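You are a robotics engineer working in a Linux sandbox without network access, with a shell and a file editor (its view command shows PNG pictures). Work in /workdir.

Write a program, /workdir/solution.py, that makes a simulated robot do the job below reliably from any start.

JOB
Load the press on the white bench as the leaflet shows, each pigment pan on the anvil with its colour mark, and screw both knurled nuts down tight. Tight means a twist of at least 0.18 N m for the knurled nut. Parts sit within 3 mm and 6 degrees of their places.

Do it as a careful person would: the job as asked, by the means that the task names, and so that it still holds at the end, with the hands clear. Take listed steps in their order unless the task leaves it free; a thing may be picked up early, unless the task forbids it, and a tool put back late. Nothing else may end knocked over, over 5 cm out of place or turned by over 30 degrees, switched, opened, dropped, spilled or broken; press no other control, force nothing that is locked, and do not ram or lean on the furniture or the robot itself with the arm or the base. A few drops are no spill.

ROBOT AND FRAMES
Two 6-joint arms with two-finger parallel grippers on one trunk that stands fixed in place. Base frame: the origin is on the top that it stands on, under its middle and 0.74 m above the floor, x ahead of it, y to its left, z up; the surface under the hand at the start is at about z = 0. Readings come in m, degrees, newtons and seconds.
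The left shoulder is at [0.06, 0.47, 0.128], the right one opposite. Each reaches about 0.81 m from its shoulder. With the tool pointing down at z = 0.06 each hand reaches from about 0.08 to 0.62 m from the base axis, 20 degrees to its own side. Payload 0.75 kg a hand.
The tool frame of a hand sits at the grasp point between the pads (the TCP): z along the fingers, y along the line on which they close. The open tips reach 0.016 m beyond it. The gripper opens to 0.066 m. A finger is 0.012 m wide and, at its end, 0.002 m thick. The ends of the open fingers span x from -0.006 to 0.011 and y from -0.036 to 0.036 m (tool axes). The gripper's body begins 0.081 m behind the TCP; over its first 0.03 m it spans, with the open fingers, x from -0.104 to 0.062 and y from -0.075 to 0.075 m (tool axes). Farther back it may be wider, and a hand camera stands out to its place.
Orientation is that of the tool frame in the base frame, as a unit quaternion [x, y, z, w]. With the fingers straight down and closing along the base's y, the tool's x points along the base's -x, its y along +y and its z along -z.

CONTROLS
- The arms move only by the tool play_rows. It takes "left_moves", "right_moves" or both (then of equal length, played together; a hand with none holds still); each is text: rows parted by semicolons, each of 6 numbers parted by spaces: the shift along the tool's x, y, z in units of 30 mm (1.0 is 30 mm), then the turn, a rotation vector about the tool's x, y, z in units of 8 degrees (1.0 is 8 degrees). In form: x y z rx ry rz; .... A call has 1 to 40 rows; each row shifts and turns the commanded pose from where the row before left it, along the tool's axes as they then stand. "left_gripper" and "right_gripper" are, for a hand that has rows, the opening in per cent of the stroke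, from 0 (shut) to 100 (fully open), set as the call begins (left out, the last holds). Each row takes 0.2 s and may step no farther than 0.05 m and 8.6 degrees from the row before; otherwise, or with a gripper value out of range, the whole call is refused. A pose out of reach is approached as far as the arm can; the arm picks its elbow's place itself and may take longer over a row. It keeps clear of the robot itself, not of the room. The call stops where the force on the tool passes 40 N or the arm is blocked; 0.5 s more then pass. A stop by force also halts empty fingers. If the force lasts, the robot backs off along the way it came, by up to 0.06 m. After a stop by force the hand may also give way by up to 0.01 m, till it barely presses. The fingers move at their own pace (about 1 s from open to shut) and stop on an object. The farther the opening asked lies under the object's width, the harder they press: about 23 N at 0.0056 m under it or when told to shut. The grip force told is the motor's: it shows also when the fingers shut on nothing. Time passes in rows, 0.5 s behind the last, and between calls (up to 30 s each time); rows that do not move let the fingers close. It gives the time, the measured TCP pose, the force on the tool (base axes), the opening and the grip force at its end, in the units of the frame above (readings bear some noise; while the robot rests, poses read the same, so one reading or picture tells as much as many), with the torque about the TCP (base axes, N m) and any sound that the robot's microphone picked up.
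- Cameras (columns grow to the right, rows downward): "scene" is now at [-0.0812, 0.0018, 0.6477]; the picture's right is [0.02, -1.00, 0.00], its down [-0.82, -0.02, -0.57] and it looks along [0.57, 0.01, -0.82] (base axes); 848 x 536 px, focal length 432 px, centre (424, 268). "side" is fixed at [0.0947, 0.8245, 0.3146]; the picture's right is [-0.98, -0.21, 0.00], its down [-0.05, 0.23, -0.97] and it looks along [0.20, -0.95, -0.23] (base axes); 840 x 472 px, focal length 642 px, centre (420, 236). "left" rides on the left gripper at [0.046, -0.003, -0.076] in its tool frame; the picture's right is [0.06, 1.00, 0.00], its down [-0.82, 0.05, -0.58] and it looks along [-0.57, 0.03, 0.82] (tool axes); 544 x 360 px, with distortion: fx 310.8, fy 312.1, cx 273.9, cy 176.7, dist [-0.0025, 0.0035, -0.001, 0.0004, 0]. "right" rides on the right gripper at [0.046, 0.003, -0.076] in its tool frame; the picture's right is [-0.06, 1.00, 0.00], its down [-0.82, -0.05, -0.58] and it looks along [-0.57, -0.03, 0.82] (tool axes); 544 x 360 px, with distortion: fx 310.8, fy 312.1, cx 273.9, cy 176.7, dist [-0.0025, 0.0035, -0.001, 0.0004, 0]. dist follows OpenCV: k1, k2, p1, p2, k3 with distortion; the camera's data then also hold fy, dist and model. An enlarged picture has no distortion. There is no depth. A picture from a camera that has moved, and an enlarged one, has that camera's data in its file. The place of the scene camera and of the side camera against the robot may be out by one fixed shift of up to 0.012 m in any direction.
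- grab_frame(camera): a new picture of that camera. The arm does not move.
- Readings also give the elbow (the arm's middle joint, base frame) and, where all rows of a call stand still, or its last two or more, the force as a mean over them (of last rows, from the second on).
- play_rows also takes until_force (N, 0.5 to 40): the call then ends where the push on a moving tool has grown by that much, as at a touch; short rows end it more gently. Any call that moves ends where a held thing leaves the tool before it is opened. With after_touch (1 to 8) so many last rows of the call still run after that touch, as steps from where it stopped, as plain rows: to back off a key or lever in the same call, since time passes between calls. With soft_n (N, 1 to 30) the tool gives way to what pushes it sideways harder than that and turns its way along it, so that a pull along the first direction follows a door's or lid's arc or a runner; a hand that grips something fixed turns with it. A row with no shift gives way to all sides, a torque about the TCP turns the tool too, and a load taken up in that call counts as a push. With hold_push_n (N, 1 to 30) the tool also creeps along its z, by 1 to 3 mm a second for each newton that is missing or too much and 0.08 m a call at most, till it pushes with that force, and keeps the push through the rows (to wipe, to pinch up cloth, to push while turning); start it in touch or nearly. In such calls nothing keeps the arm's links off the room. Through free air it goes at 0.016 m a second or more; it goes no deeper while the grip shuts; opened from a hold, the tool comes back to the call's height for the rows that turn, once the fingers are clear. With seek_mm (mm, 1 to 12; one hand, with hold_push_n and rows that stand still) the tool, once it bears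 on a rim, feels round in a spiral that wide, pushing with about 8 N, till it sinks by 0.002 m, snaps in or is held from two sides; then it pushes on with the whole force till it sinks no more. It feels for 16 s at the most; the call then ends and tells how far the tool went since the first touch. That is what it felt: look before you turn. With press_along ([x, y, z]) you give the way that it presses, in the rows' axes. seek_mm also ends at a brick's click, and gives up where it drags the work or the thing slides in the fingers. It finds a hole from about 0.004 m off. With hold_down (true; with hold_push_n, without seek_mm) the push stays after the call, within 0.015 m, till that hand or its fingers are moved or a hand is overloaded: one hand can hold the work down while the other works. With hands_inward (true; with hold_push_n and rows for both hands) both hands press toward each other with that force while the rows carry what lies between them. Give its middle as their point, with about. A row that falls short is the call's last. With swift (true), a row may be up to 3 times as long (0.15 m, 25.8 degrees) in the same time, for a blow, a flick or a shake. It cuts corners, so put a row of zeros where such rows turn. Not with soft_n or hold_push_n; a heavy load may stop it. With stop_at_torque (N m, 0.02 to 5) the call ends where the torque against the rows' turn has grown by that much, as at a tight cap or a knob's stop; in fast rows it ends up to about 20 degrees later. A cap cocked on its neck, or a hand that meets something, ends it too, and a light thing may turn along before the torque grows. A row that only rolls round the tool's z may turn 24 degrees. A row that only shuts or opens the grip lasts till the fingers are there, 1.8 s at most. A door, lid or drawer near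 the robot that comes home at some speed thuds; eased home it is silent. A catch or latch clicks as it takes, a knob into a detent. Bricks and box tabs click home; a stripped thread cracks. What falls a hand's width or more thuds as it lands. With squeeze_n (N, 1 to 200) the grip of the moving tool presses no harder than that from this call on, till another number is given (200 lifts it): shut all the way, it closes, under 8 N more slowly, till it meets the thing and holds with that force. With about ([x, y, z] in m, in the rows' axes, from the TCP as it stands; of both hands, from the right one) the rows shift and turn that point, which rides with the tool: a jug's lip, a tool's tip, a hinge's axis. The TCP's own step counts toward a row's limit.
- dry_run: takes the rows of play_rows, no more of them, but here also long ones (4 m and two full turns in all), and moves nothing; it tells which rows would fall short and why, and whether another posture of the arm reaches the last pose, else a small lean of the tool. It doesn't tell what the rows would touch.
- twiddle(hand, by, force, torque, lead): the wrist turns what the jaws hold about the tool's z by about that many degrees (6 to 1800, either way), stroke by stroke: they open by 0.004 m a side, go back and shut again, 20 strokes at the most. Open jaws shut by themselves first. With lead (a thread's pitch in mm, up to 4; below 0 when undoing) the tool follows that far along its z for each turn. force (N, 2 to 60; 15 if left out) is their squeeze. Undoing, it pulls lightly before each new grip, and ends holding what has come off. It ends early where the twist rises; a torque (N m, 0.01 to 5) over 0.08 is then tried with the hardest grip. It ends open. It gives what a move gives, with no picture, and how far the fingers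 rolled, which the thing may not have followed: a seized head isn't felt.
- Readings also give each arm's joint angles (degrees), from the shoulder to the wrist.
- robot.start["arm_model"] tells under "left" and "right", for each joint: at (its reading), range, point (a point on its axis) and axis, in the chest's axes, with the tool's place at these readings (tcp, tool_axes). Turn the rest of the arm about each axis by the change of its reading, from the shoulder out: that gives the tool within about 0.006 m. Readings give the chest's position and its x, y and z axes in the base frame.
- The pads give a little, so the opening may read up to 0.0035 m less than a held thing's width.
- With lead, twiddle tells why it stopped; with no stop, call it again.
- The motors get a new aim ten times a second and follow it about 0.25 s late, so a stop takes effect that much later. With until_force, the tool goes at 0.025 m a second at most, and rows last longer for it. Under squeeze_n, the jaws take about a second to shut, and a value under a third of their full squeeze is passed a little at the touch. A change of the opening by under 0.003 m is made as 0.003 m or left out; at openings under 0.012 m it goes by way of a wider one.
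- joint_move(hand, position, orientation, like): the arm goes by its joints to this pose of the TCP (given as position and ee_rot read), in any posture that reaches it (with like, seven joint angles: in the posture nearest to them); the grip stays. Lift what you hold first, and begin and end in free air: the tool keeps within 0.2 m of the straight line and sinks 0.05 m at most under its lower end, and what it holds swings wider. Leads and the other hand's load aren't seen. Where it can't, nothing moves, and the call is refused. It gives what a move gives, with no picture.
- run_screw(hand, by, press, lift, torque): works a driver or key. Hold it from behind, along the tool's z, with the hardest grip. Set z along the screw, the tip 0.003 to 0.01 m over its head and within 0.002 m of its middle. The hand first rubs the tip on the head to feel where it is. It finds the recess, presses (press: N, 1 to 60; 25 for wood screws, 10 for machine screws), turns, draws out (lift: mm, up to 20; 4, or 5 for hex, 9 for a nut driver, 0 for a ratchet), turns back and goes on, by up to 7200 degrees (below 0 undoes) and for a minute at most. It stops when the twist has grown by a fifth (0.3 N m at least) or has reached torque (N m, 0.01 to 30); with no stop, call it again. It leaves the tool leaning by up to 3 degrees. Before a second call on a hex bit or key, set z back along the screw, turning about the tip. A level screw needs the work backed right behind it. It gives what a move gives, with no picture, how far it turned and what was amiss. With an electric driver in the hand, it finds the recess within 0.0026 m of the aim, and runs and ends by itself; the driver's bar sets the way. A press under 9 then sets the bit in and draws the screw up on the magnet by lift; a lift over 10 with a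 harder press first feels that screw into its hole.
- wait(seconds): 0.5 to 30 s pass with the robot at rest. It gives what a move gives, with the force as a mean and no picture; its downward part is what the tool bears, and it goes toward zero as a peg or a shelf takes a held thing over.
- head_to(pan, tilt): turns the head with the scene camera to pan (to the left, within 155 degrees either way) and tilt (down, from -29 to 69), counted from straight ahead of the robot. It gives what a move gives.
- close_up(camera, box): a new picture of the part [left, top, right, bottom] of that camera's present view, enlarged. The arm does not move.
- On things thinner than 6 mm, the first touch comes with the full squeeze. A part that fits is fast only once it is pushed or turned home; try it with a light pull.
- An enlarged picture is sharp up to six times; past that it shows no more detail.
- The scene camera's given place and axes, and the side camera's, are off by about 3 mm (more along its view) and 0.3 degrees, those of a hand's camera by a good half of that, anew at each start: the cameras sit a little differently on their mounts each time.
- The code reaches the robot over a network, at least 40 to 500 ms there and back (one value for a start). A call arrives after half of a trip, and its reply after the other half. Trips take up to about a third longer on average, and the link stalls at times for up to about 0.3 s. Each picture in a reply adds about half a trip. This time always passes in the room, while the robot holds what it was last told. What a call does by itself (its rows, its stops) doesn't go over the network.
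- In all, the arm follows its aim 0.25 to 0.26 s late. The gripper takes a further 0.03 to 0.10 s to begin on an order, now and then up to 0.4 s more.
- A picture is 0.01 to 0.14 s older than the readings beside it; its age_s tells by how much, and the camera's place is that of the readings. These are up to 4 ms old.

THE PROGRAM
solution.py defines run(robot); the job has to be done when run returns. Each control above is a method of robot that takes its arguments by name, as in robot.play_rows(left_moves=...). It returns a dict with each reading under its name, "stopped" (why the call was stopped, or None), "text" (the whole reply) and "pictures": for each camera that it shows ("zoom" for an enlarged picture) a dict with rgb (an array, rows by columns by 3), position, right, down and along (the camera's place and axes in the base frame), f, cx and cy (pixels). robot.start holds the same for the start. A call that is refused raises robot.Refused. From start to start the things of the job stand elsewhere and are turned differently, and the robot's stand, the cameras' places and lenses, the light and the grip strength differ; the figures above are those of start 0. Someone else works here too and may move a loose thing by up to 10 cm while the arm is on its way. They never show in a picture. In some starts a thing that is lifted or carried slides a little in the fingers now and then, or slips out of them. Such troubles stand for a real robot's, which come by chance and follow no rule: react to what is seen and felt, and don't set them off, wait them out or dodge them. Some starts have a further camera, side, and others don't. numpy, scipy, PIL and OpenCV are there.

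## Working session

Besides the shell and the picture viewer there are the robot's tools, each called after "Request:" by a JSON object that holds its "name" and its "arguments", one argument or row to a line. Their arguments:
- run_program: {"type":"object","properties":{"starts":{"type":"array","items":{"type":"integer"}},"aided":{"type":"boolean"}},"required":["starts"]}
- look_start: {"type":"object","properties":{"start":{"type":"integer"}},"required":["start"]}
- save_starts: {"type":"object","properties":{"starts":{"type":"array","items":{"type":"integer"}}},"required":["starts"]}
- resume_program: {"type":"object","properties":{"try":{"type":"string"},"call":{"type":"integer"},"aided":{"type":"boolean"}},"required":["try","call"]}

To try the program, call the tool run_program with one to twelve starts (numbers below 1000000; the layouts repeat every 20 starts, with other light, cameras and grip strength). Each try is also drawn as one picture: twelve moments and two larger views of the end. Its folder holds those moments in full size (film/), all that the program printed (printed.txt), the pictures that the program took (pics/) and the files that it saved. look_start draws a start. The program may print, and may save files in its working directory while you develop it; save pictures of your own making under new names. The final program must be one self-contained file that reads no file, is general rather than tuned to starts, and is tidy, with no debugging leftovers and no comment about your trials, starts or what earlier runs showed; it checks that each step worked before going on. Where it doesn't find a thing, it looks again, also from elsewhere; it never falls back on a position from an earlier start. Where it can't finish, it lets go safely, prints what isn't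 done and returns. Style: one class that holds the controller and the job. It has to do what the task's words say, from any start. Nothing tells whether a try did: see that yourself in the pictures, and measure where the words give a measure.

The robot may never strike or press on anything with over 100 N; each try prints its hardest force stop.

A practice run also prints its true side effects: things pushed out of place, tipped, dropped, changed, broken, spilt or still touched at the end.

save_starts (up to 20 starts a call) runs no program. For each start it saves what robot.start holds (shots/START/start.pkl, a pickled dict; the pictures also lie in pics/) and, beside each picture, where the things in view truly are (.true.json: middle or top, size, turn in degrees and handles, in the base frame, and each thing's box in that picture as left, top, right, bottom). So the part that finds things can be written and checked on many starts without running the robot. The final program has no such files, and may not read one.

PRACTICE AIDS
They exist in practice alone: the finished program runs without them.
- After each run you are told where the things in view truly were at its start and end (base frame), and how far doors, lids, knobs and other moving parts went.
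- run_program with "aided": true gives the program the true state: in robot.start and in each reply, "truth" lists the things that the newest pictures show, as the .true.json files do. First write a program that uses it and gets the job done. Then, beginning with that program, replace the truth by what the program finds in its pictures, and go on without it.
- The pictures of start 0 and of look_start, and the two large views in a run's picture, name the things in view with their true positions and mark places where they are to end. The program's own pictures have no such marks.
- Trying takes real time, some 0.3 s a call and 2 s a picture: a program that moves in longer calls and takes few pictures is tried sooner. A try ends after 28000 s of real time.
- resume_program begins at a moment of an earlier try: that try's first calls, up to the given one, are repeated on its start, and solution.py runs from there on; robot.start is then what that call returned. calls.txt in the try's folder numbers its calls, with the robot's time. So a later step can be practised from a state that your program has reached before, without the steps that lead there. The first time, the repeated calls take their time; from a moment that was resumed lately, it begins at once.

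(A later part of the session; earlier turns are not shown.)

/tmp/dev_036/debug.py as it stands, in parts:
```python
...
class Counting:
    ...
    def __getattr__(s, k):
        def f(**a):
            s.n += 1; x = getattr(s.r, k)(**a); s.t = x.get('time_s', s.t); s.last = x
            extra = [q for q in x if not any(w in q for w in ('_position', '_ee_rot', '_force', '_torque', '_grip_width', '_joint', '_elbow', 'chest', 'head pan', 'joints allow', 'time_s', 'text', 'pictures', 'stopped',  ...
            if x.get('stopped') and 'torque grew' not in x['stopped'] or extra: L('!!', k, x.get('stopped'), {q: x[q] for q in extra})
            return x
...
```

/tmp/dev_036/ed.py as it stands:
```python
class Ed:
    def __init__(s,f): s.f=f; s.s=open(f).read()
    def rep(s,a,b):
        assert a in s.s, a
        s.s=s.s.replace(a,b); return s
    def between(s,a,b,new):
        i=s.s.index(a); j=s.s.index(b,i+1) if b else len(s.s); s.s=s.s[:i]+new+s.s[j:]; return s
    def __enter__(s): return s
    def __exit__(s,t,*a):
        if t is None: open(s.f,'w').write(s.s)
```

```bash
cd /workdir; cat dev/sm.py
```

```text
import sys,re
# compact summary of a log: sm.py rundir [from to regex]
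def tidy(l): return re.sub(r' +',' ',l).replace('[ ','[').replace(' ]',']')
if len(sys.argv)>2 and sys.argv[2].isdigit():
    L=open(sys.argv[1]+'/log.txt').read().splitlines()
    a,b=int(sys.argv[2]),int(sys.argv[3]); pat=sys.argv[4] if len(sys.argv)>4 else '.'
    for l in L:
        if a<=int(l.split('/')[0])<=b and re.search(pat,l): print(tidy(l)[:170])
else:
  for run in sys.argv[1:]:
    print('==',run); o=''
    for l in map(tidy,open(run+'/log.txt').read().splitlines()):
        w=l.split(); n=w[0].split('/')[0]
        if w[1]=='STEP': o+='\n'*(w[2:4] in (['collar','-48.0'],['tile','-48.0'],['plunger','-48.0'],['plate','0.0'],['nut','-86.0'],['nut','86.0']))+' | %s %s'%(n,w[2])
        elif w[1]=='PLAN' and w[2]=='strokes': o+=' %s%s/%s'%(w[3][0],w[7],w[9])
        elif w[1]=='PLAN': o+=' %s%s'%(w[4][0],w[8])+(' REST' if w[10]!='None' else '')
        elif w[1]=='SEATED': o+=' '+('' if w[3]=='True' else 'NOT ')+' '.join(w[4:]).replace('tilt ','t')
        elif re.search(r'SETBACK|!!|NOTE|END',l): o+='\n    '+l[:150]+'\n   '
    print(re.sub(r'\n +\n','\n',o))
```

```bash
cd /workdir/dev; python3 - <<'E'
from ed import Ed
with Ed('debug.py') as e:
    e.rep("'times; it has'))]","'times; it has', 'stops so far'))]")
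with Ed('sm.py') as e:
    e.rep("for l in map(tidy,open(run+'/log.txt').read().splitlines()):\n","for l in map(tidy,open(run+'/log.txt').read().splitlines()):\n        if 'None {\\'stops so far' in l: continue\n")
    e.rep("if a<=int(l.split('/')[0])<=b and","if 'None {\\'stops so far' not in l and a<=int(l.split('/')[0])<=b and")
E
sed -n 1,420p p5_class.py
```

```text
# ---------------------------------------------------------------- the job

def part(name, width, grip, foot, entry, release, seat, slack, leeway, shade, face):
    """Heights: of the finger ends on the part, then of its foot as supplied, on entering, when let go and seated."""
    return Record(name=name, width=width, grip=grip, foot=foot, entry=entry, release=release, seat=seat,
                  slack=slack, leeway=leeway, shade=shade, face=face)


def disc(z, radii):
    return np.vstack([ring(0, z, radius, 12)[:, :3] for radius in radii])


def corners(half, low, high):
    return np.array(list(product((-half, half), (-half, half), (low, high))))


def strip(z):
    return np.array([(x, y, z) for x in (-66, -30, -20, 20, 30, 66) for y in (-7, 0, 7)])


PARTS = {
    "press": part("press", 72, 0, 0, 0, 0, 0, 0, 0, "dark", strip(BASE_TOP) + (0, 25, 0)),
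    "plate": part("guide plate", 36, 1.0, 13, 92, 48, 48, 0.5, 3.0, "tinted", strip(6)),
    "bar": part("pressure bar", 24, 2.0, 13, 92, 66, 66, 0.5, 3.0, "light", strip(10)),
    "collar": part("collar", 38, 13.0, 4, 26, 14, 14, 0.7, 3.0, "light", disc(22, (17,))),
    "pan": part("pan", 26, 1.0, 13, 22, 22, 22, 0.5, 2.1, "tinted", disc(4, (3, 6, 9))),
    "plunger": part("plunger", 12, 13.0, 4, 36, 33, 33, 0.6, 2.9, "brass", disc(8, (0, 5, 9))),
    "tile": part("tile", 25, 3.8, 10, 36, 33, 26, 0.7, 3.8, "light", disc(7, (3, 6, 9))),
    "nut": part("knurled nut", 28.5, 5.0, 4, 92, 84, 84, 0.45, 3.6, "dark", disc(15, (7, 9, 11))),
}
STEPS = ([(kind, x) for kind in ("pan", "collar", "tile", "plunger") for x in ANVILS]
         + [("plate", 0.0), ("bar", 0.0)] + [(kind, x) for x in POSTS for kind in ("nut", "tighten")]
         + [("tighten", POSTS[0])])
SURVEY_STRIPS = ((60, 500), (-220, 240), (-520, -80))
TRUNK = shape([ring(0, 0, 1, 1)], [], [solid(0, 0, 60, 60), solid(0, 0, 700, 35)], 700, 60)
SPARE_OPENING, TRAY_FLOOR = 11.0, 4.0
LEANS, STEEP_LEANS, LYING = (0, 8, -8, 16, -16, 24, -24), (48, -48, 56, -56, 64, -64, 72, -72), 45.0
OFFSETS = ((0, 0), (0, 0), (1, 0), (-1, 0), (0, 1), (0, -1))
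SHIFTS = ((0, 0), (1.2, 0), (-1.2, 0), (0, 1), (0, -1), (2, 0.6), (-2, -0.6), (0, 0), (2, -0.6), (-2, 0.6), (1, 0), (-1, 0))
# What a match must have: score and visible edges at least, surprise at most.
EXPECTED, STRAYED, INCIDENTAL = (0.42, 20, 55), (0.48, 40, 55), (0.6, 50, 16)
NUT_SEAT, NUT_FREE, PITCH, TIGHT = 76.0, 76.55, 1.25, 0.38


class Setback(Exception):
    """A step did not work out."""


class Lost(Setback):
    """A thing has to be found anew."""

    def __init__(self, thing, what="is not in sight"):
        super().__init__(f"the {thing.part.name} {what}")
        self.thing = thing


class PressLoader:
    """Keeps one joint estimate of the hands, cameras and things, and works through the leaflet with it."""

    def __init__(self, robot):
        self.robot = robot
        self.frames, self.covariance = [], np.zeros((0, 0))
        self.things, self.press, self.marks, self.steps = [], None, {}, list(STEPS)
        self.shapes, self.nut_heights, self.lost = dict(SHAPES), {}, {}
        self.arms = [self.new_arm(name) for name in ("left", "right")]
        picture = robot.start["pictures"]["scene"]
        stated = make_view(picture).pose
        self.head = self.new_frame(stated, None, spread(7, 7, 0.35, 0.35), reading=stated)
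        self.bench, self.untouched, self.suspects, self.refuted = None, None, [], []
        self.heading, self.surveys, self.insertions = None, 0, 0

    def new_arm(self, name):
        start = self.robot.start
        reading = self.reading(start, name)
        arm = self.new_frame(reading, None, spread(5, 5, 2.5, 2.5), name=name, reading=reading, command=reading,
                             anchors=[], bias=np.zeros(6), opening=start[name + "_grip_width"] * 1000,
                             links=arm_links(start["arm_model"][name], np.array(start["chest position"]) * 1000),
                             held=None, parked=False, rising=False, wide=make_view(start["pictures"][name]))
        arm.camera = self.new_frame(inv(reading) @ arm.wide.pose, arm, spread(2, 2, 0.3, 0.3))
        return arm

    # ------------------------------------------------------------ the estimate

    def new_frame(self, pose, parent, covariance, **more):
        frame = Record(pose=pose, parent=parent, cells=slice(len(self.covariance), len(self.covariance) + 6), **more)
        self.frames.append(frame)
        self.covariance = np.pad(self.covariance, (0, 6))
        self.loosen(frame, covariance)
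        return frame

    def loosen(self, frame, covariance):
        self.covariance[frame.cells, frame.cells] += covariance

    def attach(self, frame, parent, pose, covariance):
        """Makes a frame ride on a parent from now on; the covariance is given in the frame's own axes."""
        frame.parent, frame.pose = parent, pose
        self.covariance[frame.cells], self.covariance[:, frame.cells] = 0, 0
        axes = np.kron(np.eye(2), pose[:3, :3])
        self.loosen(frame, axes @ covariance @ axes.T)

    def equate(self, frame, source):
        """Gives a frame the pose and the very same error as another one."""
        frame.pose, frame.reading = source.pose, source.reading
        self.covariance[frame.cells] = self.covariance[source.cells]
        self.covariance[:, frame.cells] = self.covariance[:, source.cells]

    def recall(self, arm):
        """An arm's error goes with its posture, so it is much as it was for the nearest earlier picture."""
        def apart(anchor):
            gone = twist_between(anchor.reading, reading)
            return 0.012 * norm(gone[:3]) + 0.025 * np.degrees(norm(gone[3:]))

        reading, anchor = arm.reading, None
        if arm.anchors:
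            anchor = min(arm.anchors, key=apart)
            self.equate(arm, anchor)
            self.follow(arm, reading)
            shift = min(0.15 + apart(anchor), 3)
            self.loosen(arm, spread(shift, 0.7 * shift, 0.29 * shift, 0.2 * shift))
        if anchor is None or apart(anchor) > 0.4:
            anchor = self.new_frame(arm.pose, None, 0)
            arm.anchors.append(anchor)
        self.equate(anchor, arm)

    def where(self, frame):
        return np.eye(4) if frame is None else self.where(frame.parent) @ frame.pose

    def relation(self, camera, frame):
        """The frame as the camera should see it, with that pose's derivative and covariance."""
        pose = self.where(frame)
        slope = np.zeros((6, len(self.covariance)))
        for link, sign in ((frame, 1), (camera, -1)):
            while link is not None:
                axes = pose[:3, :3].T @ self.where(link.parent)[:3, :3]
                lever = (inv(pose) @ self.where(link))[:3, 3]
                slope[:, link.cells] += sign * np.block([[axes, np.cross(lever, axes.T).T], [0 * axes, axes]])
                link = link.parent
        return inv(self.where(camera)) @ pose, slope, slope @ self.covariance @ slope.T

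    def covers(self, camera, thing):
        """The other things that may hide some of this one, as the camera sees them."""
        back = inv(self.where(camera))
        centre = (back @ self.where(thing))[:3, 3]
        found = self.nuts_on(back @ thing.pose) if thing is self.press else []
        for other in self.things:
            pose = back @ self.where(other)
            apart = norm(np.cross(pose[:3, 3], centre)) / norm(centre)
            if other is not thing and apart < other.body.radius + other.body.height + thing.body.radius + 20:
                found.append((other.body, pose))
        return found

    def nuts_on(self, press_pose):
        return [(SHAPES["nut"], press_pose @ standing(slot, 0, self.nut_height(slot))) for slot in self.nut_heights]

    def observe(self, camera, view, frame, body, covers=(), demands=EXPECTED):
        """Matches a shape in a picture; a good match corrects the whole estimate."""
        guess, slope, covariance = self.relation(camera, frame)
        covariance += doubt(view, body, guess)
        found = fit(view, body, guess, covariance, covers)
        if found.score < demands[0] or found.seen < demands[1] or found.surprise > demands[2]:
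            return False
        gain = self.covariance @ slope.T @ inv(covariance)
        change = gain @ step_of(inv(guess) @ found.pose)
        self.covariance -= gain @ (covariance - inv(inv(covariance) + found.information)) @ gain.T
        self.covariance = (self.covariance + self.covariance.T) / 2
        for each in self.frames:
            each.pose = moved(each.pose, change[each.cells])
        return True

    def sees(self, camera, view, thing, demands=EXPECTED):
        return self.observe(camera, view, thing, thing.body, self.covers(camera, thing), demands)

    @staticmethod
    def follow(frame, reading):
        """Carries a frame along with its reading, whose error is taken to stay as it was."""
        frame.pose = rigid(frame.pose[:3, :3] @ frame.reading[:3, :3].T @ reading[:3, :3],
                           frame.pose[:3, 3] + reading[:3, 3] - frame.reading[:3, 3])
        frame.reading = reading

    # ------------------------------------------------------------ moving

    @staticmethod
    def reading(reply, name):
        return rigid(Rotation.from_quat(reply[name + "_ee_rot"]).as_matrix(), np.array(reply[name + "_position"]) * 1000)

    def note(self, reply):
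        for arm in self.arms:
            self.follow(arm, self.reading(reply, arm.name))
            arm.opening = reply[arm.name + "_grip_width"] * 1000
            arm.twist = -np.dot(reply[arm.name + "_ft_torque"], arm.reading[:3, 2])
        return reply

    @staticmethod
    def as_read(arm, pose):
        """What the arm would read with its hand truly at that pose."""
        return rigid(arm.reading[:3, :3] @ arm.pose[:3, :3].T @ pose[:3, :3],
                     pose[:3, 3] + arm.reading[:3, 3] - arm.pose[:3, 3])

    def play(self, arm, commands, opening=None, **options):
        """Plays commanded poses as rows; tells whether all of them ran."""
        poses = [arm.command]
        for command in commands:
            poses += straight(poses[-1], command, 45)
        rows = [step_of(inv(a) @ b) / np.repeat([30, np.radians(8)], 3) for a, b in zip(poses, poses[1:])]
        if opening is not None:
            options[arm.name + "_gripper"] = float(np.clip(100 * opening / FULL_OPENING, 0, 100))
        arm.parked = False
        for first in range(0, len(rows), 40):
            options[arm.name + "_moves"] = ";".join(" ".join(f"{v:.5f}" for v in row) for row in rows[first:first + 40])
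            reply = self.note(self.robot.play_rows(**options))
            if reply["stopped"] or any("out of reach" in key for key in reply):
                arm.command, arm.bias = arm.reading, np.zeros(6)
                return False
        arm.command = poses[-1]
        return True

    def move(self, arm, poses, opening=None, **options):
        """Takes the hand through true poses; tells whether it got through."""
        return self.play(arm, self.commands_for(arm, poses + poses[-1:]), opening, **options)

    def commands_for(self, arm, poses):
        commands, last = [], arm.pose
        for pose in poses:
            climb = pose[2, 3] - last[2, 3]
            if abs(climb) > 0.9 and (climb > 0) != arm.rising:
                arm.rising = climb > 0
                commands.append(led(arm.links, self.aim(arm, last), UP if arm.rising else DOWN))
            commands.append(led(arm.links, self.aim(arm, pose), UP if arm.rising else DOWN))
            last = pose
        return commands

    def aim(self, arm, pose):
        return moved(within_reach(arm.links, self.as_read(arm, pose), LEAST_BEND), arm.bias)

    def approach(self, arm, goal, lift=12.0):
        """Comes to a pose from above, so that the joints' friction acts alike each time."""
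        height = arm.pose[2, 3] - goal[2, 3]
        poses = [raised(goal, h) for h in np.arange(height, lift + 5, -12)]
        if norm(arm.pose[:2, 3] - goal[:2, 3]) > 6:
            top = raised(arm.pose, max(0, lift - height))
            poses = [top] + straight(top, raised(goal, max(height, lift)), 15) + poses
        commands, aim = self.commands_for(arm, poses), self.aim(arm, goal)
        commands += [led(arm.links, aim, UP, lift)] * 2
        commands += [led(arm.links, aim, DOWN, share * lift) for share in (0.95, 0.65, 0.4, 0.2, 0.08, 0, 0)]
        arm.rising = False
        self.play(arm, commands)

    def set_grip(self, arm, opening):
        self.play(arm, [arm.command] * 3, opening)

    def comfortable(self, arm, pose):
        """The pose, drawn in and tilted up as far as the elbow and the wrist need it."""
        read = self.as_read(arm, pose)
        near = within_reach(arm.links, read, EASY_BEND - 3)
        excess = max(posture(arm.links, near)[1] - MOST_PITCH, 0)
        return swing(arm.links, shifted(pose, (near - read)[:3, 3]), (0, 0, 0, excess))

    def route(self, arm, goal):
        """Up, across and down, high enough to clear the press where it lies near the way."""
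        start, floor = arm.pose, 70.0
        hang = TIP_Z + (arm.held.part.grip + 3 if arm.held else 0)
        if self.press is None:
            floor = 150.0
        else:
            way = np.linspace(start[:3, 3], goal[:3, 3], 30) * (1, 1, 0)
            nearest = distance_to(apply(inv(self.press.pose), way), self.press.body.solids).min()
            if nearest < (125 if arm.held and not arm.held.body.round else 90):
                floor = POST_TOP + (28 if ("bar", 0.0) in self.steps else 40)
        level = max(start[2, 3], goal[2, 3], floor + hang)
        first, last = raised(start, level - start[2, 3]), raised(goal, level - goal[2, 3])
        stride = 22 if arm.held else 35
        poses = (straight(start, first, 15) + [first] + swung(arm.links, first, last, stride) + [last]
                 + straight(last, goal, 15))
        return [self.comfortable(arm, pose) for pose in poses]

    def travel(self, arm, goal, opening=None):
        for _ in range(4):
            arm.command, arm.bias = moved(arm.command, -0.3 * arm.bias), np.zeros(6)
            arrived = self.move(arm, self.route(arm, goal), opening)
            self.check_hold(arm)
            if arrived:
                return
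        raise Setback(f"the {arm.name} arm is stopped on its way")

    def park(self, arm):
        if not arm.parked:
            side = np.sign(arm.links.shoulder[1])
            grip = inv(arm.held.pose) if arm.held else holding(0, 0)
            self.travel(arm, standing(260, 390 * side, 225, -0.38 * side) @ grip)
            arm.parked = True

    def park_others(self, arm):
        for other in self.arms:
            if other is not arm:
                self.park(other)

    @staticmethod
    def miss(arm, goal):
        """What the finger ends lack to their goal, as a twist."""
        tip = rigid(None, (TIP_MIDDLE, 0, TIP_Z))
        return twist_between(arm.pose @ tip, goal @ tip)

    def correct(self, arm, goal, gains):
        limits = np.repeat([15, 0.08], 3)
        arm.bias = np.clip(arm.bias + gains * twist_between(arm.pose, goal), -limits, limits)

    def settle(self, arm, goal, sideways, upward, yaw=2.0, tries=15):
        """Approaches a pose again and again, each time allowing for the last miss."""
        pressed = 0
        for attempt in range(tries):
            self.approach(arm, goal)
            self.check_hold(arm)
            miss, gain = self.miss(arm, goal), max(0.9 - 0.25 * attempt, 0.35)
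            worst = max(norm(miss[:2]) / sideways, abs(miss[2]) / upward,
                        np.degrees(norm(miss[3:5])) / 1.2, np.degrees(abs(miss[5])) / yaw)
            if worst < 1 + 0.13 * max(0, attempt - 4):
                return
            if miss[2] < -max(upward, 1.5) and pressed > 4:
                raise Setback(f"the {arm.name} hand is held up")
            pressed = pressed - gain * miss[2] if miss[2] < -max(upward, 1.5) else 0
            self.correct(arm, goal, gain)
        if worst > 3:
            raise Setback(f"the {arm.name} hand does not come to its place")

    def lower(self, arm, goal, stride, push=6.0, steering=0.4):
        """Goes down to a pose in short steps until it is there or held up; gives the height that is left."""
        level = height = -self.miss(arm, goal)[2]
        while height > 0.4 and height - level < (2.5 if height < 1.5 else push):
            self.correct(arm, raised(goal, height), steering * np.array([1, 1, 0, 1, 1, 1]))
            step = min(stride, max(height, 1.0))
            level -= step
            if not self.move(arm, [raised(goal, level + step / 2), raised(goal, level)]):
                return -self.miss(arm, goal)[2]
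            height = -self.miss(arm, goal)[2]
        return height

    def rise(self, arm, height):
        """Lifts what the hand holds, or draws the empty hand back along its fingers."""
        top = raised(arm.pose, height) if arm.held else arm.pose @ standing(z=-height)
        self.move(arm, [self.comfortable(arm, pose) for pose in straight(arm.pose, top, 8)])

    # ------------------------------------------------------------ looking

    def enlarged(self, name, wide, camera, points):
        """A close-up of the part of the present view that holds these points."""
        pixels = project(wide, apply(inv(self.where(camera)), points))
        low, high = np.clip(pixels.min(0), 0, wide.size - 40), np.clip(pixels.max(0), 40, wide.size)
        box = [int(v) for v in np.r_[low, np.maximum(high, low + 40)]]
        return make_view(self.robot.close_up(camera=name, box=box)["pictures"]["zoom"])

    def photograph(self, arm, points=None):
        self.recall(arm)
        if points is not None:
            return self.enlarged(arm.name, arm.wide, arm.camera, points)
        arm.wide = make_view(self.robot.grab_frame(camera=arm.name)["pictures"][arm.name])
        return arm.wide

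    def hand_view(self, arm, points=None):
        view = self.photograph(arm, points)
        mask_fingers(view, inv(arm.camera.pose), arm.opening)
        return view

    def find_fingers(self, arm):
        """Finds how the camera sits on the hand, from the dark fingers against the brightest of several backgrounds."""
        start, brightest = arm.pose, 0
        for count, turn in enumerate((0, 40, -40, 80, -80)):
            self.travel(arm, standing(*start[:3, 3], np.radians(turn)) @ rigid(start[:3, :3]))
            picture = self.robot.grab_frame(camera=arm.name)["pictures"][arm.name]
            brightest = np.maximum(brightest, picture["rgb"])
            view, fingers = make_view(dict(picture, rgb=brightest)), fingers_shape(arm.opening)
            if count > 1 and self.observe(arm.camera, view, arm, fingers, (), (1.0 - 0.1 * count, 50, 60)):
                return
        raise Setback(f"the {arm.name} camera does not show its fingers")

    def close_view(self, arm, thing):
        """An enlarged picture of a round thing, or else a whole one."""
        if not thing.body.round:
            return self.hand_view(arm)
        return self.hand_view(arm, apply(self.where(thing), corners(thing.body.radius + 7, 0, thing.body.height)))

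    def shows(self, arm, view, thing):
        """Whether so much of a thing should be in a picture that it cannot be missed."""
        pose = self.relation(arm.camera, thing)[0]
        return traced(view, thing.body, pose, self.covers(arm.camera, thing)).weights.sum() > 45

    def look(self, arm, thing):
        """Measures a thing and the things around it from the hand's camera."""
        view = self.hand_view(arm)
        if not self.sees(arm.camera, view, thing) and (thing is not self.press or self.shows(arm, view, thing)):
            self.loosen(thing, spread(6, 2, 0, 3))
            self.loosen(arm, spread(1.5, 1.5, 0.7, 0.7))
            demands = STRAYED if thing is self.press else EXPECTED
            if not (self.sees(arm.camera, view, thing, demands)
                    or self.sees(arm.camera, self.close_view(arm, thing), thing, demands)):
                raise Lost(thing)
        self.look_around(arm, view, thing)

    def look_around(self, arm, view, thing):
        eye = self.where(arm.camera)[:3, 3]
        for other in sorted(self.things, key=lambda t: norm(self.where(t)[:3, 3] - eye))[:8]:
            if other is not thing and other.parent is None:
                self.sees(arm.camera, view, other, INCIDENTAL)

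    def look_closely(self, arm, thing):
        if not self.sees(arm.camera, self.close_view(arm, thing), thing):
            self.look(arm, thing)

    def measure_held(self, arm):
        """Measures how the thing sits in the fingers, in which it may have slid; tells whether all seems well."""
        view = self.close_view(arm, arm.held)
        for shift, turn in ((0.5, 1.0), (3, 8)):
            self.loosen(arm.held, np.diag(np.r_[shift, 0.05, shift, np.radians([0.2, turn, 0.1])] ** 2))
            if self.sees(arm.camera, view, arm.held) or not self.shows(arm, view, arm.held):
                return True
        return False

    def check_hold(self, arm):
        thing = arm.held
```

```bash
cd /workdir/dev; sed -n 420,760p p5_class.py
```

```text
        thing = arm.held
        if thing and arm.opening < 0.3 * thing.part.width:
            self.let_go(arm)
            raise Lost(thing, "has slipped out of the fingers")

    def flat_guesses(self, eye, view, kind):
        """Where in a picture a part of this kind may be standing on the bench or in a tray."""
        body = self.shapes[kind]
        ray = eye[:3, :3] @ np.r_[(view.size / 2 - view.centre) / view.focal, 1]
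        middle = eye[:3, 3] - ray * eye[2, 3] / ray[2]
        turns = (0,) if body.round else np.radians(np.arange(0, 360 if kind == "press" else 180, 2.5))
        plane = inv(eye) @ standing(middle[0], middle[1], PARTS[kind].foot)
        return [pose for _, pose in search(view, body, plane, 290, turns, 7 if body.round else 2)]

    def fallen_guesses(self, eye, view, kind):
        """Where a lost part may be lying aslant: a round one where the bench has changed, a long one on the press."""
        if kind not in self.lost or self.press is None:
            return []
        body, found = FALLEN_SHAPES[kind], []
        centres, radius, depths, count = self.suspects, 25, (0,), 4
        if not body.round:
            centres, radius, depths, count = [apply(self.press.pose, (0, 0, 45))], 110, np.linspace(-0.12, 0.12, 9), 16
            found = self.flat_guesses(eye, view, kind)
        for centre in centres:
            if (np.abs(project(view, apply(inv(eye), centre)) / view.size - 0.5) < 0.45).all():
                poses = [inv(eye) @ shifted(attitude, centre + depth * (eye[:3, 3] - centre))
                         for attitude in attitudes(body, yaw_of(self.lost[kind])) for depth in depths]
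                found += [pose for _, pose in rummage(view, body, poses, radius, 2)[:count]]
        return found

    def sighting(self, camera, view, kind, guess, fallen):
        """How well a part of this kind, at about the guessed pose, explains a picture."""
        body, expected, eye, pose = (FALLEN_SHAPES if fallen else self.shapes)[kind], PARTS[kind], self.where(camera), guess
        for _ in range(2 + fallen):
            covers = self.nuts_on(pose) if kind == "press" else ()
            prior = (guess, spread(12, 12, 12, 4)) if fallen else (pose, spread(3, 5, 1, 3))
            match = refine(view, body, pose, *prior, covers)
            pose = match.pose
        colour, mottle = colour_at(view, pose, expected.face)
        whole = match.seen / shown(body, level_edges(body, inv(pose)[:3, 3]), pose, covers)[:, 10].sum()
        pose = eye @ pose
        if not fallen:
            ray = pose[:3, 3] - eye[:3, 3]
            pose = standing(*(eye[:3, 3] + ray * (expected.foot - eye[2, 3]) / ray[2]), yaw_of(pose))
        suits = (expected.shade in shades(colour, None if tilt_of(pose) > LYING else mottle)
                 or kind == "press" and len(self.steps) < len(STEPS))
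        score = match.score - 0.08 * sum(norm((pose - other)[:3, 3]) < 12 for other in self.refuted)
        return Record(score=score * min(whole, 1) - 0.04 * fallen, pose=pose, fallen=fallen, colour=colour, view=view,
                      camera=camera, likely=score > 0.45 and whole > 0.7 and suits and -20 < pose[2, 3] < POST_TOP + 25)

    def sightings(self, pictures, kind):
        """Everything in these pictures that looks like a part of this kind, the best first."""
        found = [self.sighting(camera, view, kind, guess, fallen) for camera, view in pictures
                 for fallen, guesses in ((False, self.flat_guesses), (True, self.fallen_guesses))
                 for guess in guesses(self.where(camera), view, kind)]
        return sorted((each for each in found if each.likely), key=lambda each: -each.score)

    def overlook(self, place):
        """Takes the nearer free hand to where it has a good view of a place, and tells which one that is."""
        arm = min(self.arms, key=lambda a: (a.held is not None, norm(place[:2, 3] - a.links.shoulder[:2])))
        self.park_others(arm)
        above = standing(*place[:2, 3], POST_TOP + 40, bearing(arm.links, place[:3, 3]))
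        self.travel(arm, above @ standing(-20) @ holding(0, 0), FULL_OPENING)
        return arm

    def viewpoints(self):
        """Sets of pictures of the bench: first from the head, then from the hands."""
        for arm in self.arms:
            self.park(arm)
        for pan, tilt in ((0, 58), (8, 63)):
            self.note(self.robot.head_to(pan=pan, tilt=tilt))
            wide = make_view(self.robot.grab_frame(camera="scene")["pictures"]["scene"])
            self.follow(self.head, wide.pose)
            self.bench = Record(view=wide, eye=self.head.pose)
            if pan == 0:
                self.untouched = self.untouched or wide
                self.suspects = changes(wide, self.untouched, 25)
            regions = [[(x, y, 10) for x in (90, 520) for y in ys] for ys in SURVEY_STRIPS]
            yield [(self.head, self.enlarged("scene", wide, self.head, region)) for region in regions]
        for place in list(self.lost.values()):
            arm = self.overlook(place)
            yield [(arm.camera, self.hand_view(arm))]
        for arm in [arm for arm in self.arms if not arm.held]:
            side = np.sign(arm.links.shoulder[1])
            self.park_others(arm)
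            for x, y in ((230, 330), (230, 150), (120, 230), (200, 20)):
                self.travel(arm, standing(x, y * side, 190, -0.3 * side) @ holding(0, -10), FULL_OPENING)
                yield [(arm.camera, self.hand_view(arm))]

    def is_over(self, thing, kind, pose):
        """Whether a part at this pose would be within the outline of a thing."""
        points = apply(pose, [(0, 0, 0)] if SHAPES[kind].round else [(x, 0, 0) for x in (-70, 0, 70)])
        local = apply(inv(self.where(thing)), points)
        local[:, 2] = thing.body.solids[0].low + 1
        return distance_to(local, thing.body.solids).max() < 3

    def is_known(self, kind, sighting):
        """Whether what was sighted must be something that is known already."""
        if not sighting.fallen:
            return any(self.is_over(thing, kind, sighting.pose) for thing in self.things)
        places = [self.where(thing) for thing in self.things if thing.kind == kind]
        places += [self.slot_pose(slot, PARTS[kind].seat) for each, slot in set(STEPS) - set(self.steps) if each == kind]
        middle, eye = (0, 0, SHAPES[kind].height / 2), self.where(sighting.camera)[:3, 3]
        ray = apply(sighting.pose, middle) - eye
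        return any(norm(np.cross(apply(place, middle) - eye, ray)) < 13 * norm(ray) for place in places)

    def survey(self, needed):
        """Finds the press and all parts that are not known; a part of the needed kind must be among them."""
        self.surveys += 1
        for pictures in self.viewpoints():
            for kind in filter(self.lacking, PARTS):
                for each in self.sightings(pictures, kind):
                    if self.lacking(kind) and not self.is_known(kind, each):
                        self.adopt(kind, each)
            if not any(self.lacking(kind) for kind in PARTS):
                return
        for kind in filter(self.lacking, ("press", needed)):
            if kind == "pan" or all(thing.kind != kind for thing in self.things):
                raise Setback(f"a {PARTS[kind].name} is not to be found")

    def lacking(self, kind):
        wanted = 1 if kind == "press" else sum(step[0] == kind for step in self.steps)
        return kind in PARTS and wanted > sum(thing.kind == kind for thing in self.things)

    def new_thing(self, kind, pose, parent, covariance):
        return self.new_frame(pose, parent, covariance, kind=kind, body=self.shapes[kind], part=PARTS[kind],
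                              origin=None, rest=None, grounded=False, stray=False)

    def adopt(self, kind, sighting):
        self.lost.pop(kind, None)
        thing = self.new_thing(kind, sighting.pose, None, spread(10, 10, 8, 3) if sighting.fallen else spread(10, 0.2, 0.1, 3))
        thing.sighted = sighting.pose
        thing.hue, thing.stray, thing.grounded = hue_of(sighting.colour), self.surveys > 1, self.surveys == 1
        self.things.append(thing)
        if kind == "press":
            self.adopt_press(thing, sighting)
            return
        if tilt_of(thing.pose) > LYING:
            thing.body = FALLEN_SHAPES[kind]
        self.sees(sighting.camera, sighting.view, thing)
        self.loosen(thing, spread(0.5, 1.2, 0.4, 0))
        if thing.stray:
            ray = thing.pose[:3, 3] - self.where(sighting.camera)[:3, 3]
            ray = np.r_[ray / norm(ray), 0, 0, 0]
            self.loosen(thing, np.outer(ray, ray) * 9 ** 2 + spread(0, 0, 4, 0))

    def inspect(self, thing):
        """Finds out from close by how a part lies that has fallen or been moved."""
        arm = self.overlook(thing.pose)
        self.look(arm, thing)
        self.look_closely(arm, thing)
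        if tilt_of(thing.pose) > LYING:
            heading = np.arctan2(thing.pose[1, 2], thing.pose[0, 2])
            thing.pose = slanting(thing.pose[:3, 3], heading, np.radians(tilt_of(thing.pose)))
        thing.grounded = (tilt_of(thing.pose) < (8 if thing.body.round else 2.5) and thing.pose[2, 3] < 18
                          and not self.is_over(self.press, thing.kind, thing.pose))

    def level_out(self, arm, thing):
        """A round stray that stands upright must be on the bench, in a tray, or on one of its stands."""
        around = ring(0, 0, thing.part.width / 2 + 12, 12)[:, :3]
        levels = (0.0,) if self.bareness(apply(thing.pose, around)) > 0.6 else (0.0, TRAY_FLOOR, thing.part.foot)
        level = min(levels, key=lambda z: abs(z - thing.pose[2, 3]))
        if abs(level - thing.pose[2, 3]) < 4:
            self.attach(thing, None, standing(*thing.pose[:2, 3], level, yaw_of(thing.pose)), spread(2, 0.6, 0.3, 1))
            self.look_closely(arm, thing)

    def adopt_press(self, press, sighting):
        """Reads the colour marks at first sight; later the press is known not to have turned round."""
        self.press, view = press, sighting.view
        if self.heading is not None and abs(wrapped(yaw_of(press.pose) - self.heading)) > np.pi / 2:
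            press.pose = press.pose @ standing(yaw=np.pi)
        self.sees(sighting.camera, view, press)
        if self.heading is None:
            pose = inv(self.where(sighting.camera)) @ press.pose
            for x in ANVILS:
                points = [(x + dx, MARK_Y + dy, BASE_TOP) for dx in range(-10, 11, 4) for dy in (-2, 0, 2)]
                self.marks[x] = hue_of(colour_at(view, pose, points)[0])

    def forget(self, thing):
        self.things = [other for other in self.things if other is not thing]
        if thing is self.press:
            self.press, self.heading = None, yaw_of(thing.pose)

    # ------------------------------------------------------------ planning

    def clearance(self, tool, opening, ignored):
        points = apply(tool, hand_points(round(opening)))
        lowest, best = points[:, 2].min(), 40.0
        if points[hand_points(round(opening))[:, 2] < -20, 2].min() < 12:
            return 0.0
        for body, pose in [(t.body, self.where(t)) for t in self.things if t is not ignored] + [(TRUNK, np.eye(4))]:
            solids = [s for s in body.solids if s.high + pose[2, 3] > lowest + 0.5]
            if solids and norm(pose[:2, 3] - tool[:2, 3]) < body.radius + 190:
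                near = points[points[:, 2] < pose[2, 3] + body.height + best]
                best = distance_to(apply(inv(pose), near), solids).min(initial=best)
        return best

    def awkwardness(self, arm, tool, thing):
        """What speaks against holding a thing with the tool there."""
        read = self.as_read(arm, tool)
        bend, pitch, roll = posture(arm.links, read)
        _, high_pitch, high_roll = posture(arm.links, within_reach(arm.links, raised(read, 150 - read[2, 3]), EASY_BEND))
        if (bend < LEAST_BEND + 3 or bend > 155 or pitch < 20 or max(pitch, high_pitch) > MOST_PITCH
                or max(abs(roll), abs(high_roll), abs(np.degrees(swivel(arm.links, tool)))) > 163):
            return np.inf
        opening = thing.part.width + SPARE_OPENING
        gap = min(self.clearance(self.comfortable(arm, raised(tool, h)) if h else tool, opening, thing)
                  for h in ((0, 35, 70) if bend < 50 else (0,)))
        return (max(0, 56 - bend) / 14) ** 2 + (abs(roll) / 220) ** 2 + (8 / gap) ** 2 if gap > 1.5 else np.inf

    def stance(self, arm, thing, place, grip):
        """The best of the poses in which the thing can be held at a place, as its cost and the thing's pose."""
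        turns = np.arange(0, 2 * np.pi, np.pi / (12 if thing.body.round and tilt_of(place) <= LYING else 1))
        poses = [place @ standing(yaw=turn) for turn in turns]
        return min(((self.awkwardness(arm, pose @ grip, thing), pose) for pose in poses), key=lambda item: item[0])

    def carry_plan(self, thing, source, target):
        """The best way for one hand to take a thing from one place to another."""
        best = Record(cost=np.inf)
        height, lying = thing.part.grip + (thing.kind == "pan" and thing.parent is not None), tilt_of(source) > LYING
        for lean, arm in product(STEEP_LEANS if lying else LEANS, self.arms):
            cost, grip = (lean / 14) ** 2 + 0.2 * (lean < 0), holding(height, lean)
            if lying:
                cost, grip = (abs(lean) + 30 - tilt_of(source)) ** 2 / 200, holding_aslant(thing.body, lean)
            if cost < best.cost:
                cost += self.stance(arm, thing, target, tipped(grip) @ grip)[0]
            if cost < best.cost:
                more, pose = self.stance(arm, thing, source, grip)
                if cost + more < best.cost:
                    best = Record(cost=cost + more, arm=arm, grip=grip, turn=yaw_of(inv(source) @ pose))
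        return best

    def bareness(self, points):
        """The share of these points at which the bench's own top shows."""
        view = self.bench.view
        white = np.percentile(view.rgb.reshape(-1, 3), 75, axis=0)
        rgb = lookup(view.rgb, project(view, apply(inv(self.bench.eye), points))[None])[0] / white
        return np.mean((rgb.min(1) > 0.4) & (rgb.max(1) < 1.22 * rgb.min(1)))

    def resting_places(self, thing):
        """Free places on the bench where one hand can leave a thing for the other, the roomiest first."""
        half = (thing.body.radius + 12, thing.part.width / 2 + 20)
        outline_ = np.array([(x, y, 0) for x in np.linspace(-half[0], half[0], 15)
                             for y in np.linspace(-half[1], half[1], 5)])
        found = []
        for x in range(130, 300, 20):
            for y in range(-100, 101, 25):
                for yaw in (0,) if thing.body.round else np.radians((0, 45, 90, 135)):
                    place = standing(x, y, 0, yaw)
                    points = apply(place, outline_)
                    room = min(distance_to(apply(inv(self.where(t)), points + (0, 0, 12)), t.body.solids).min()
                               for t in self.things if t is not thing)
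                    room = min(room, norm(points, axis=1).min() - 65)
                    if room > 10 and self.bareness(points) == 1:
                        found.append((min(room, 50) - 0.15 * (x + abs(y)), place))
        return [place for _, place in sorted(found, key=lambda item: -item[0])[:4]]

    def shifting_plan(self, thing, places):
        """How to carry a lying part, as it lies, to where there is room to set it upright."""
        best, source = Record(cost=np.inf), self.where(thing)
        for place, yaw in product(places[:2], np.radians(range(0, 360, 30))):
            laid = slanting(place[:3, 3] + (0, 0, thing.body.radius), yaw, np.radians(tilt_of(source)))
            laid = laid @ standing(z=-thing.body.height / 3)
            later = self.carry_plan(thing, laid, place).cost
            for arm, lean in product(self.arms, (90, -90)) if later < best.cost else ():
                grip = holding_aslant(thing.body, lean)
                (first, pose), (second, rest) = (self.stance(arm, thing, each, grip) for each in (source, laid))
                if first + second + later < best.cost:
                    best = Record(cost=first + second + later, arm=arm, grip=grip, turn=yaw_of(inv(source) @ pose),
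                                  rest=rest)
        return best

    def plan(self, thing, slot):
        """The next carry of a thing: to its place on the press, or to the bench, where it is taken anew."""
        source, target = self.where(thing), self.slot_pose(slot, thing.part.release)
        best = self.carry_plan(thing, source, target) if tilt_of(source) <= LYING else Record(cost=np.inf)
        best.rest = None
        lowest = best.cost - 3.5
        for place in self.resting_places(thing) if lowest > 0.8 else ():
            first = self.carry_plan(thing, source, place)
            if first.cost < lowest:
                second = self.carry_plan(thing, place, target)
                if first.cost + second.cost < lowest:
                    best, best.rest, lowest = first, place, first.cost + second.cost - 0.3
        if best.cost == np.inf and tilt_of(source) > LYING:
            best = self.shifting_plan(thing, self.resting_places(thing))
        if best.cost == np.inf:
            raise Lost(thing, "lies where no hand can take it to its place")
        return best

    def slot_pose(self, slot, height):
        return self.press.pose @ standing(slot, 0, height)

    # ------------------------------------------------------------ handling

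    def pick(self, arm, thing, grip, turn):
        thing.pose = thing.pose @ standing(yaw=turn)
        opening = thing.part.width + SPARE_OPENING
        top = apply(self.where(thing), thing.body.edges[:, :3])[:, 2].max()
        above = top - (self.where(thing) @ grip @ standing(TIP_MIDDLE, 0, TIP_Z))[2, 3] + 7
        self.travel(arm, self.where(thing) @ grip @ standing(z=-43 - above), opening)
        self.loosen(thing, spread(2, 0.3, 0.1, 1))
        self.look(arm, thing)
        self.settle(arm, raised(self.where(thing) @ grip, 12 if thing.kind == "plunger" else above), 1.5, 2.0)
        self.look_closely(arm, thing)
        if thing.stray and thing.grounded and thing.body.round:
            self.level_out(arm, thing)
        if thing.grounded:
            thing.origin = standing(*thing.pose[:3, 3], yaw_of(thing.pose))
        self.settle(arm, self.where(thing) @ grip, 1.1, 0.6 if thing.kind in ("pan", "tile") else 1.1)
        self.set_grip(arm, 0)
        if not thing.part.width - 4.5 < arm.opening < thing.part.width + 2.5:
            self.set_grip(arm, max(opening, arm.opening + 6))
            raise Lost(thing)
        pose = inv(arm.pose) @ self.where(thing)
        pose[1, 3] = 0
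        self.attach(thing, arm, pose, spread(0.6, 0.6, 1.0, 1.5))
        arm.held, thing.tries, thing.grounded, thing.stray = thing, 0, False, False
        self.rise(arm, 35)
        self.check_hold(arm)

    def let_go(self, arm):
        thing, arm.held = arm.held, None
        self.attach(thing, None, self.where(thing), spread(1.5, 1.5, 2, 2))
        self.set_grip(arm, thing.part.width + SPARE_OPENING)

    def hold_at(self, arm, place):
        """The tool's pose that puts the held thing at a place."""
        return place @ inv(arm.held.pose)

    def put_down(self, arm, place):
        thing, grip, level, lying = arm.held, inv(arm.held.pose), place[2, 3], tilt_of(place) > LYING
        if not lying:
            place = self.stance(arm, thing, place, tipped(grip) @ grip)[1] @ tipped(grip)
            place = raised(place, thing.body.radius * sin(np.radians(tilt_of(place))))
        self.travel(arm, raised(self.hold_at(arm, place), 45))
        self.measure_held(arm)
        self.look_around(arm, self.hand_view(arm), thing)
        self.settle(arm, raised(self.hold_at(arm, place), 12), 2, 2)
        self.lower(arm, raised(self.hold_at(arm, place), -10), 2.5)
        self.let_go(arm)
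```

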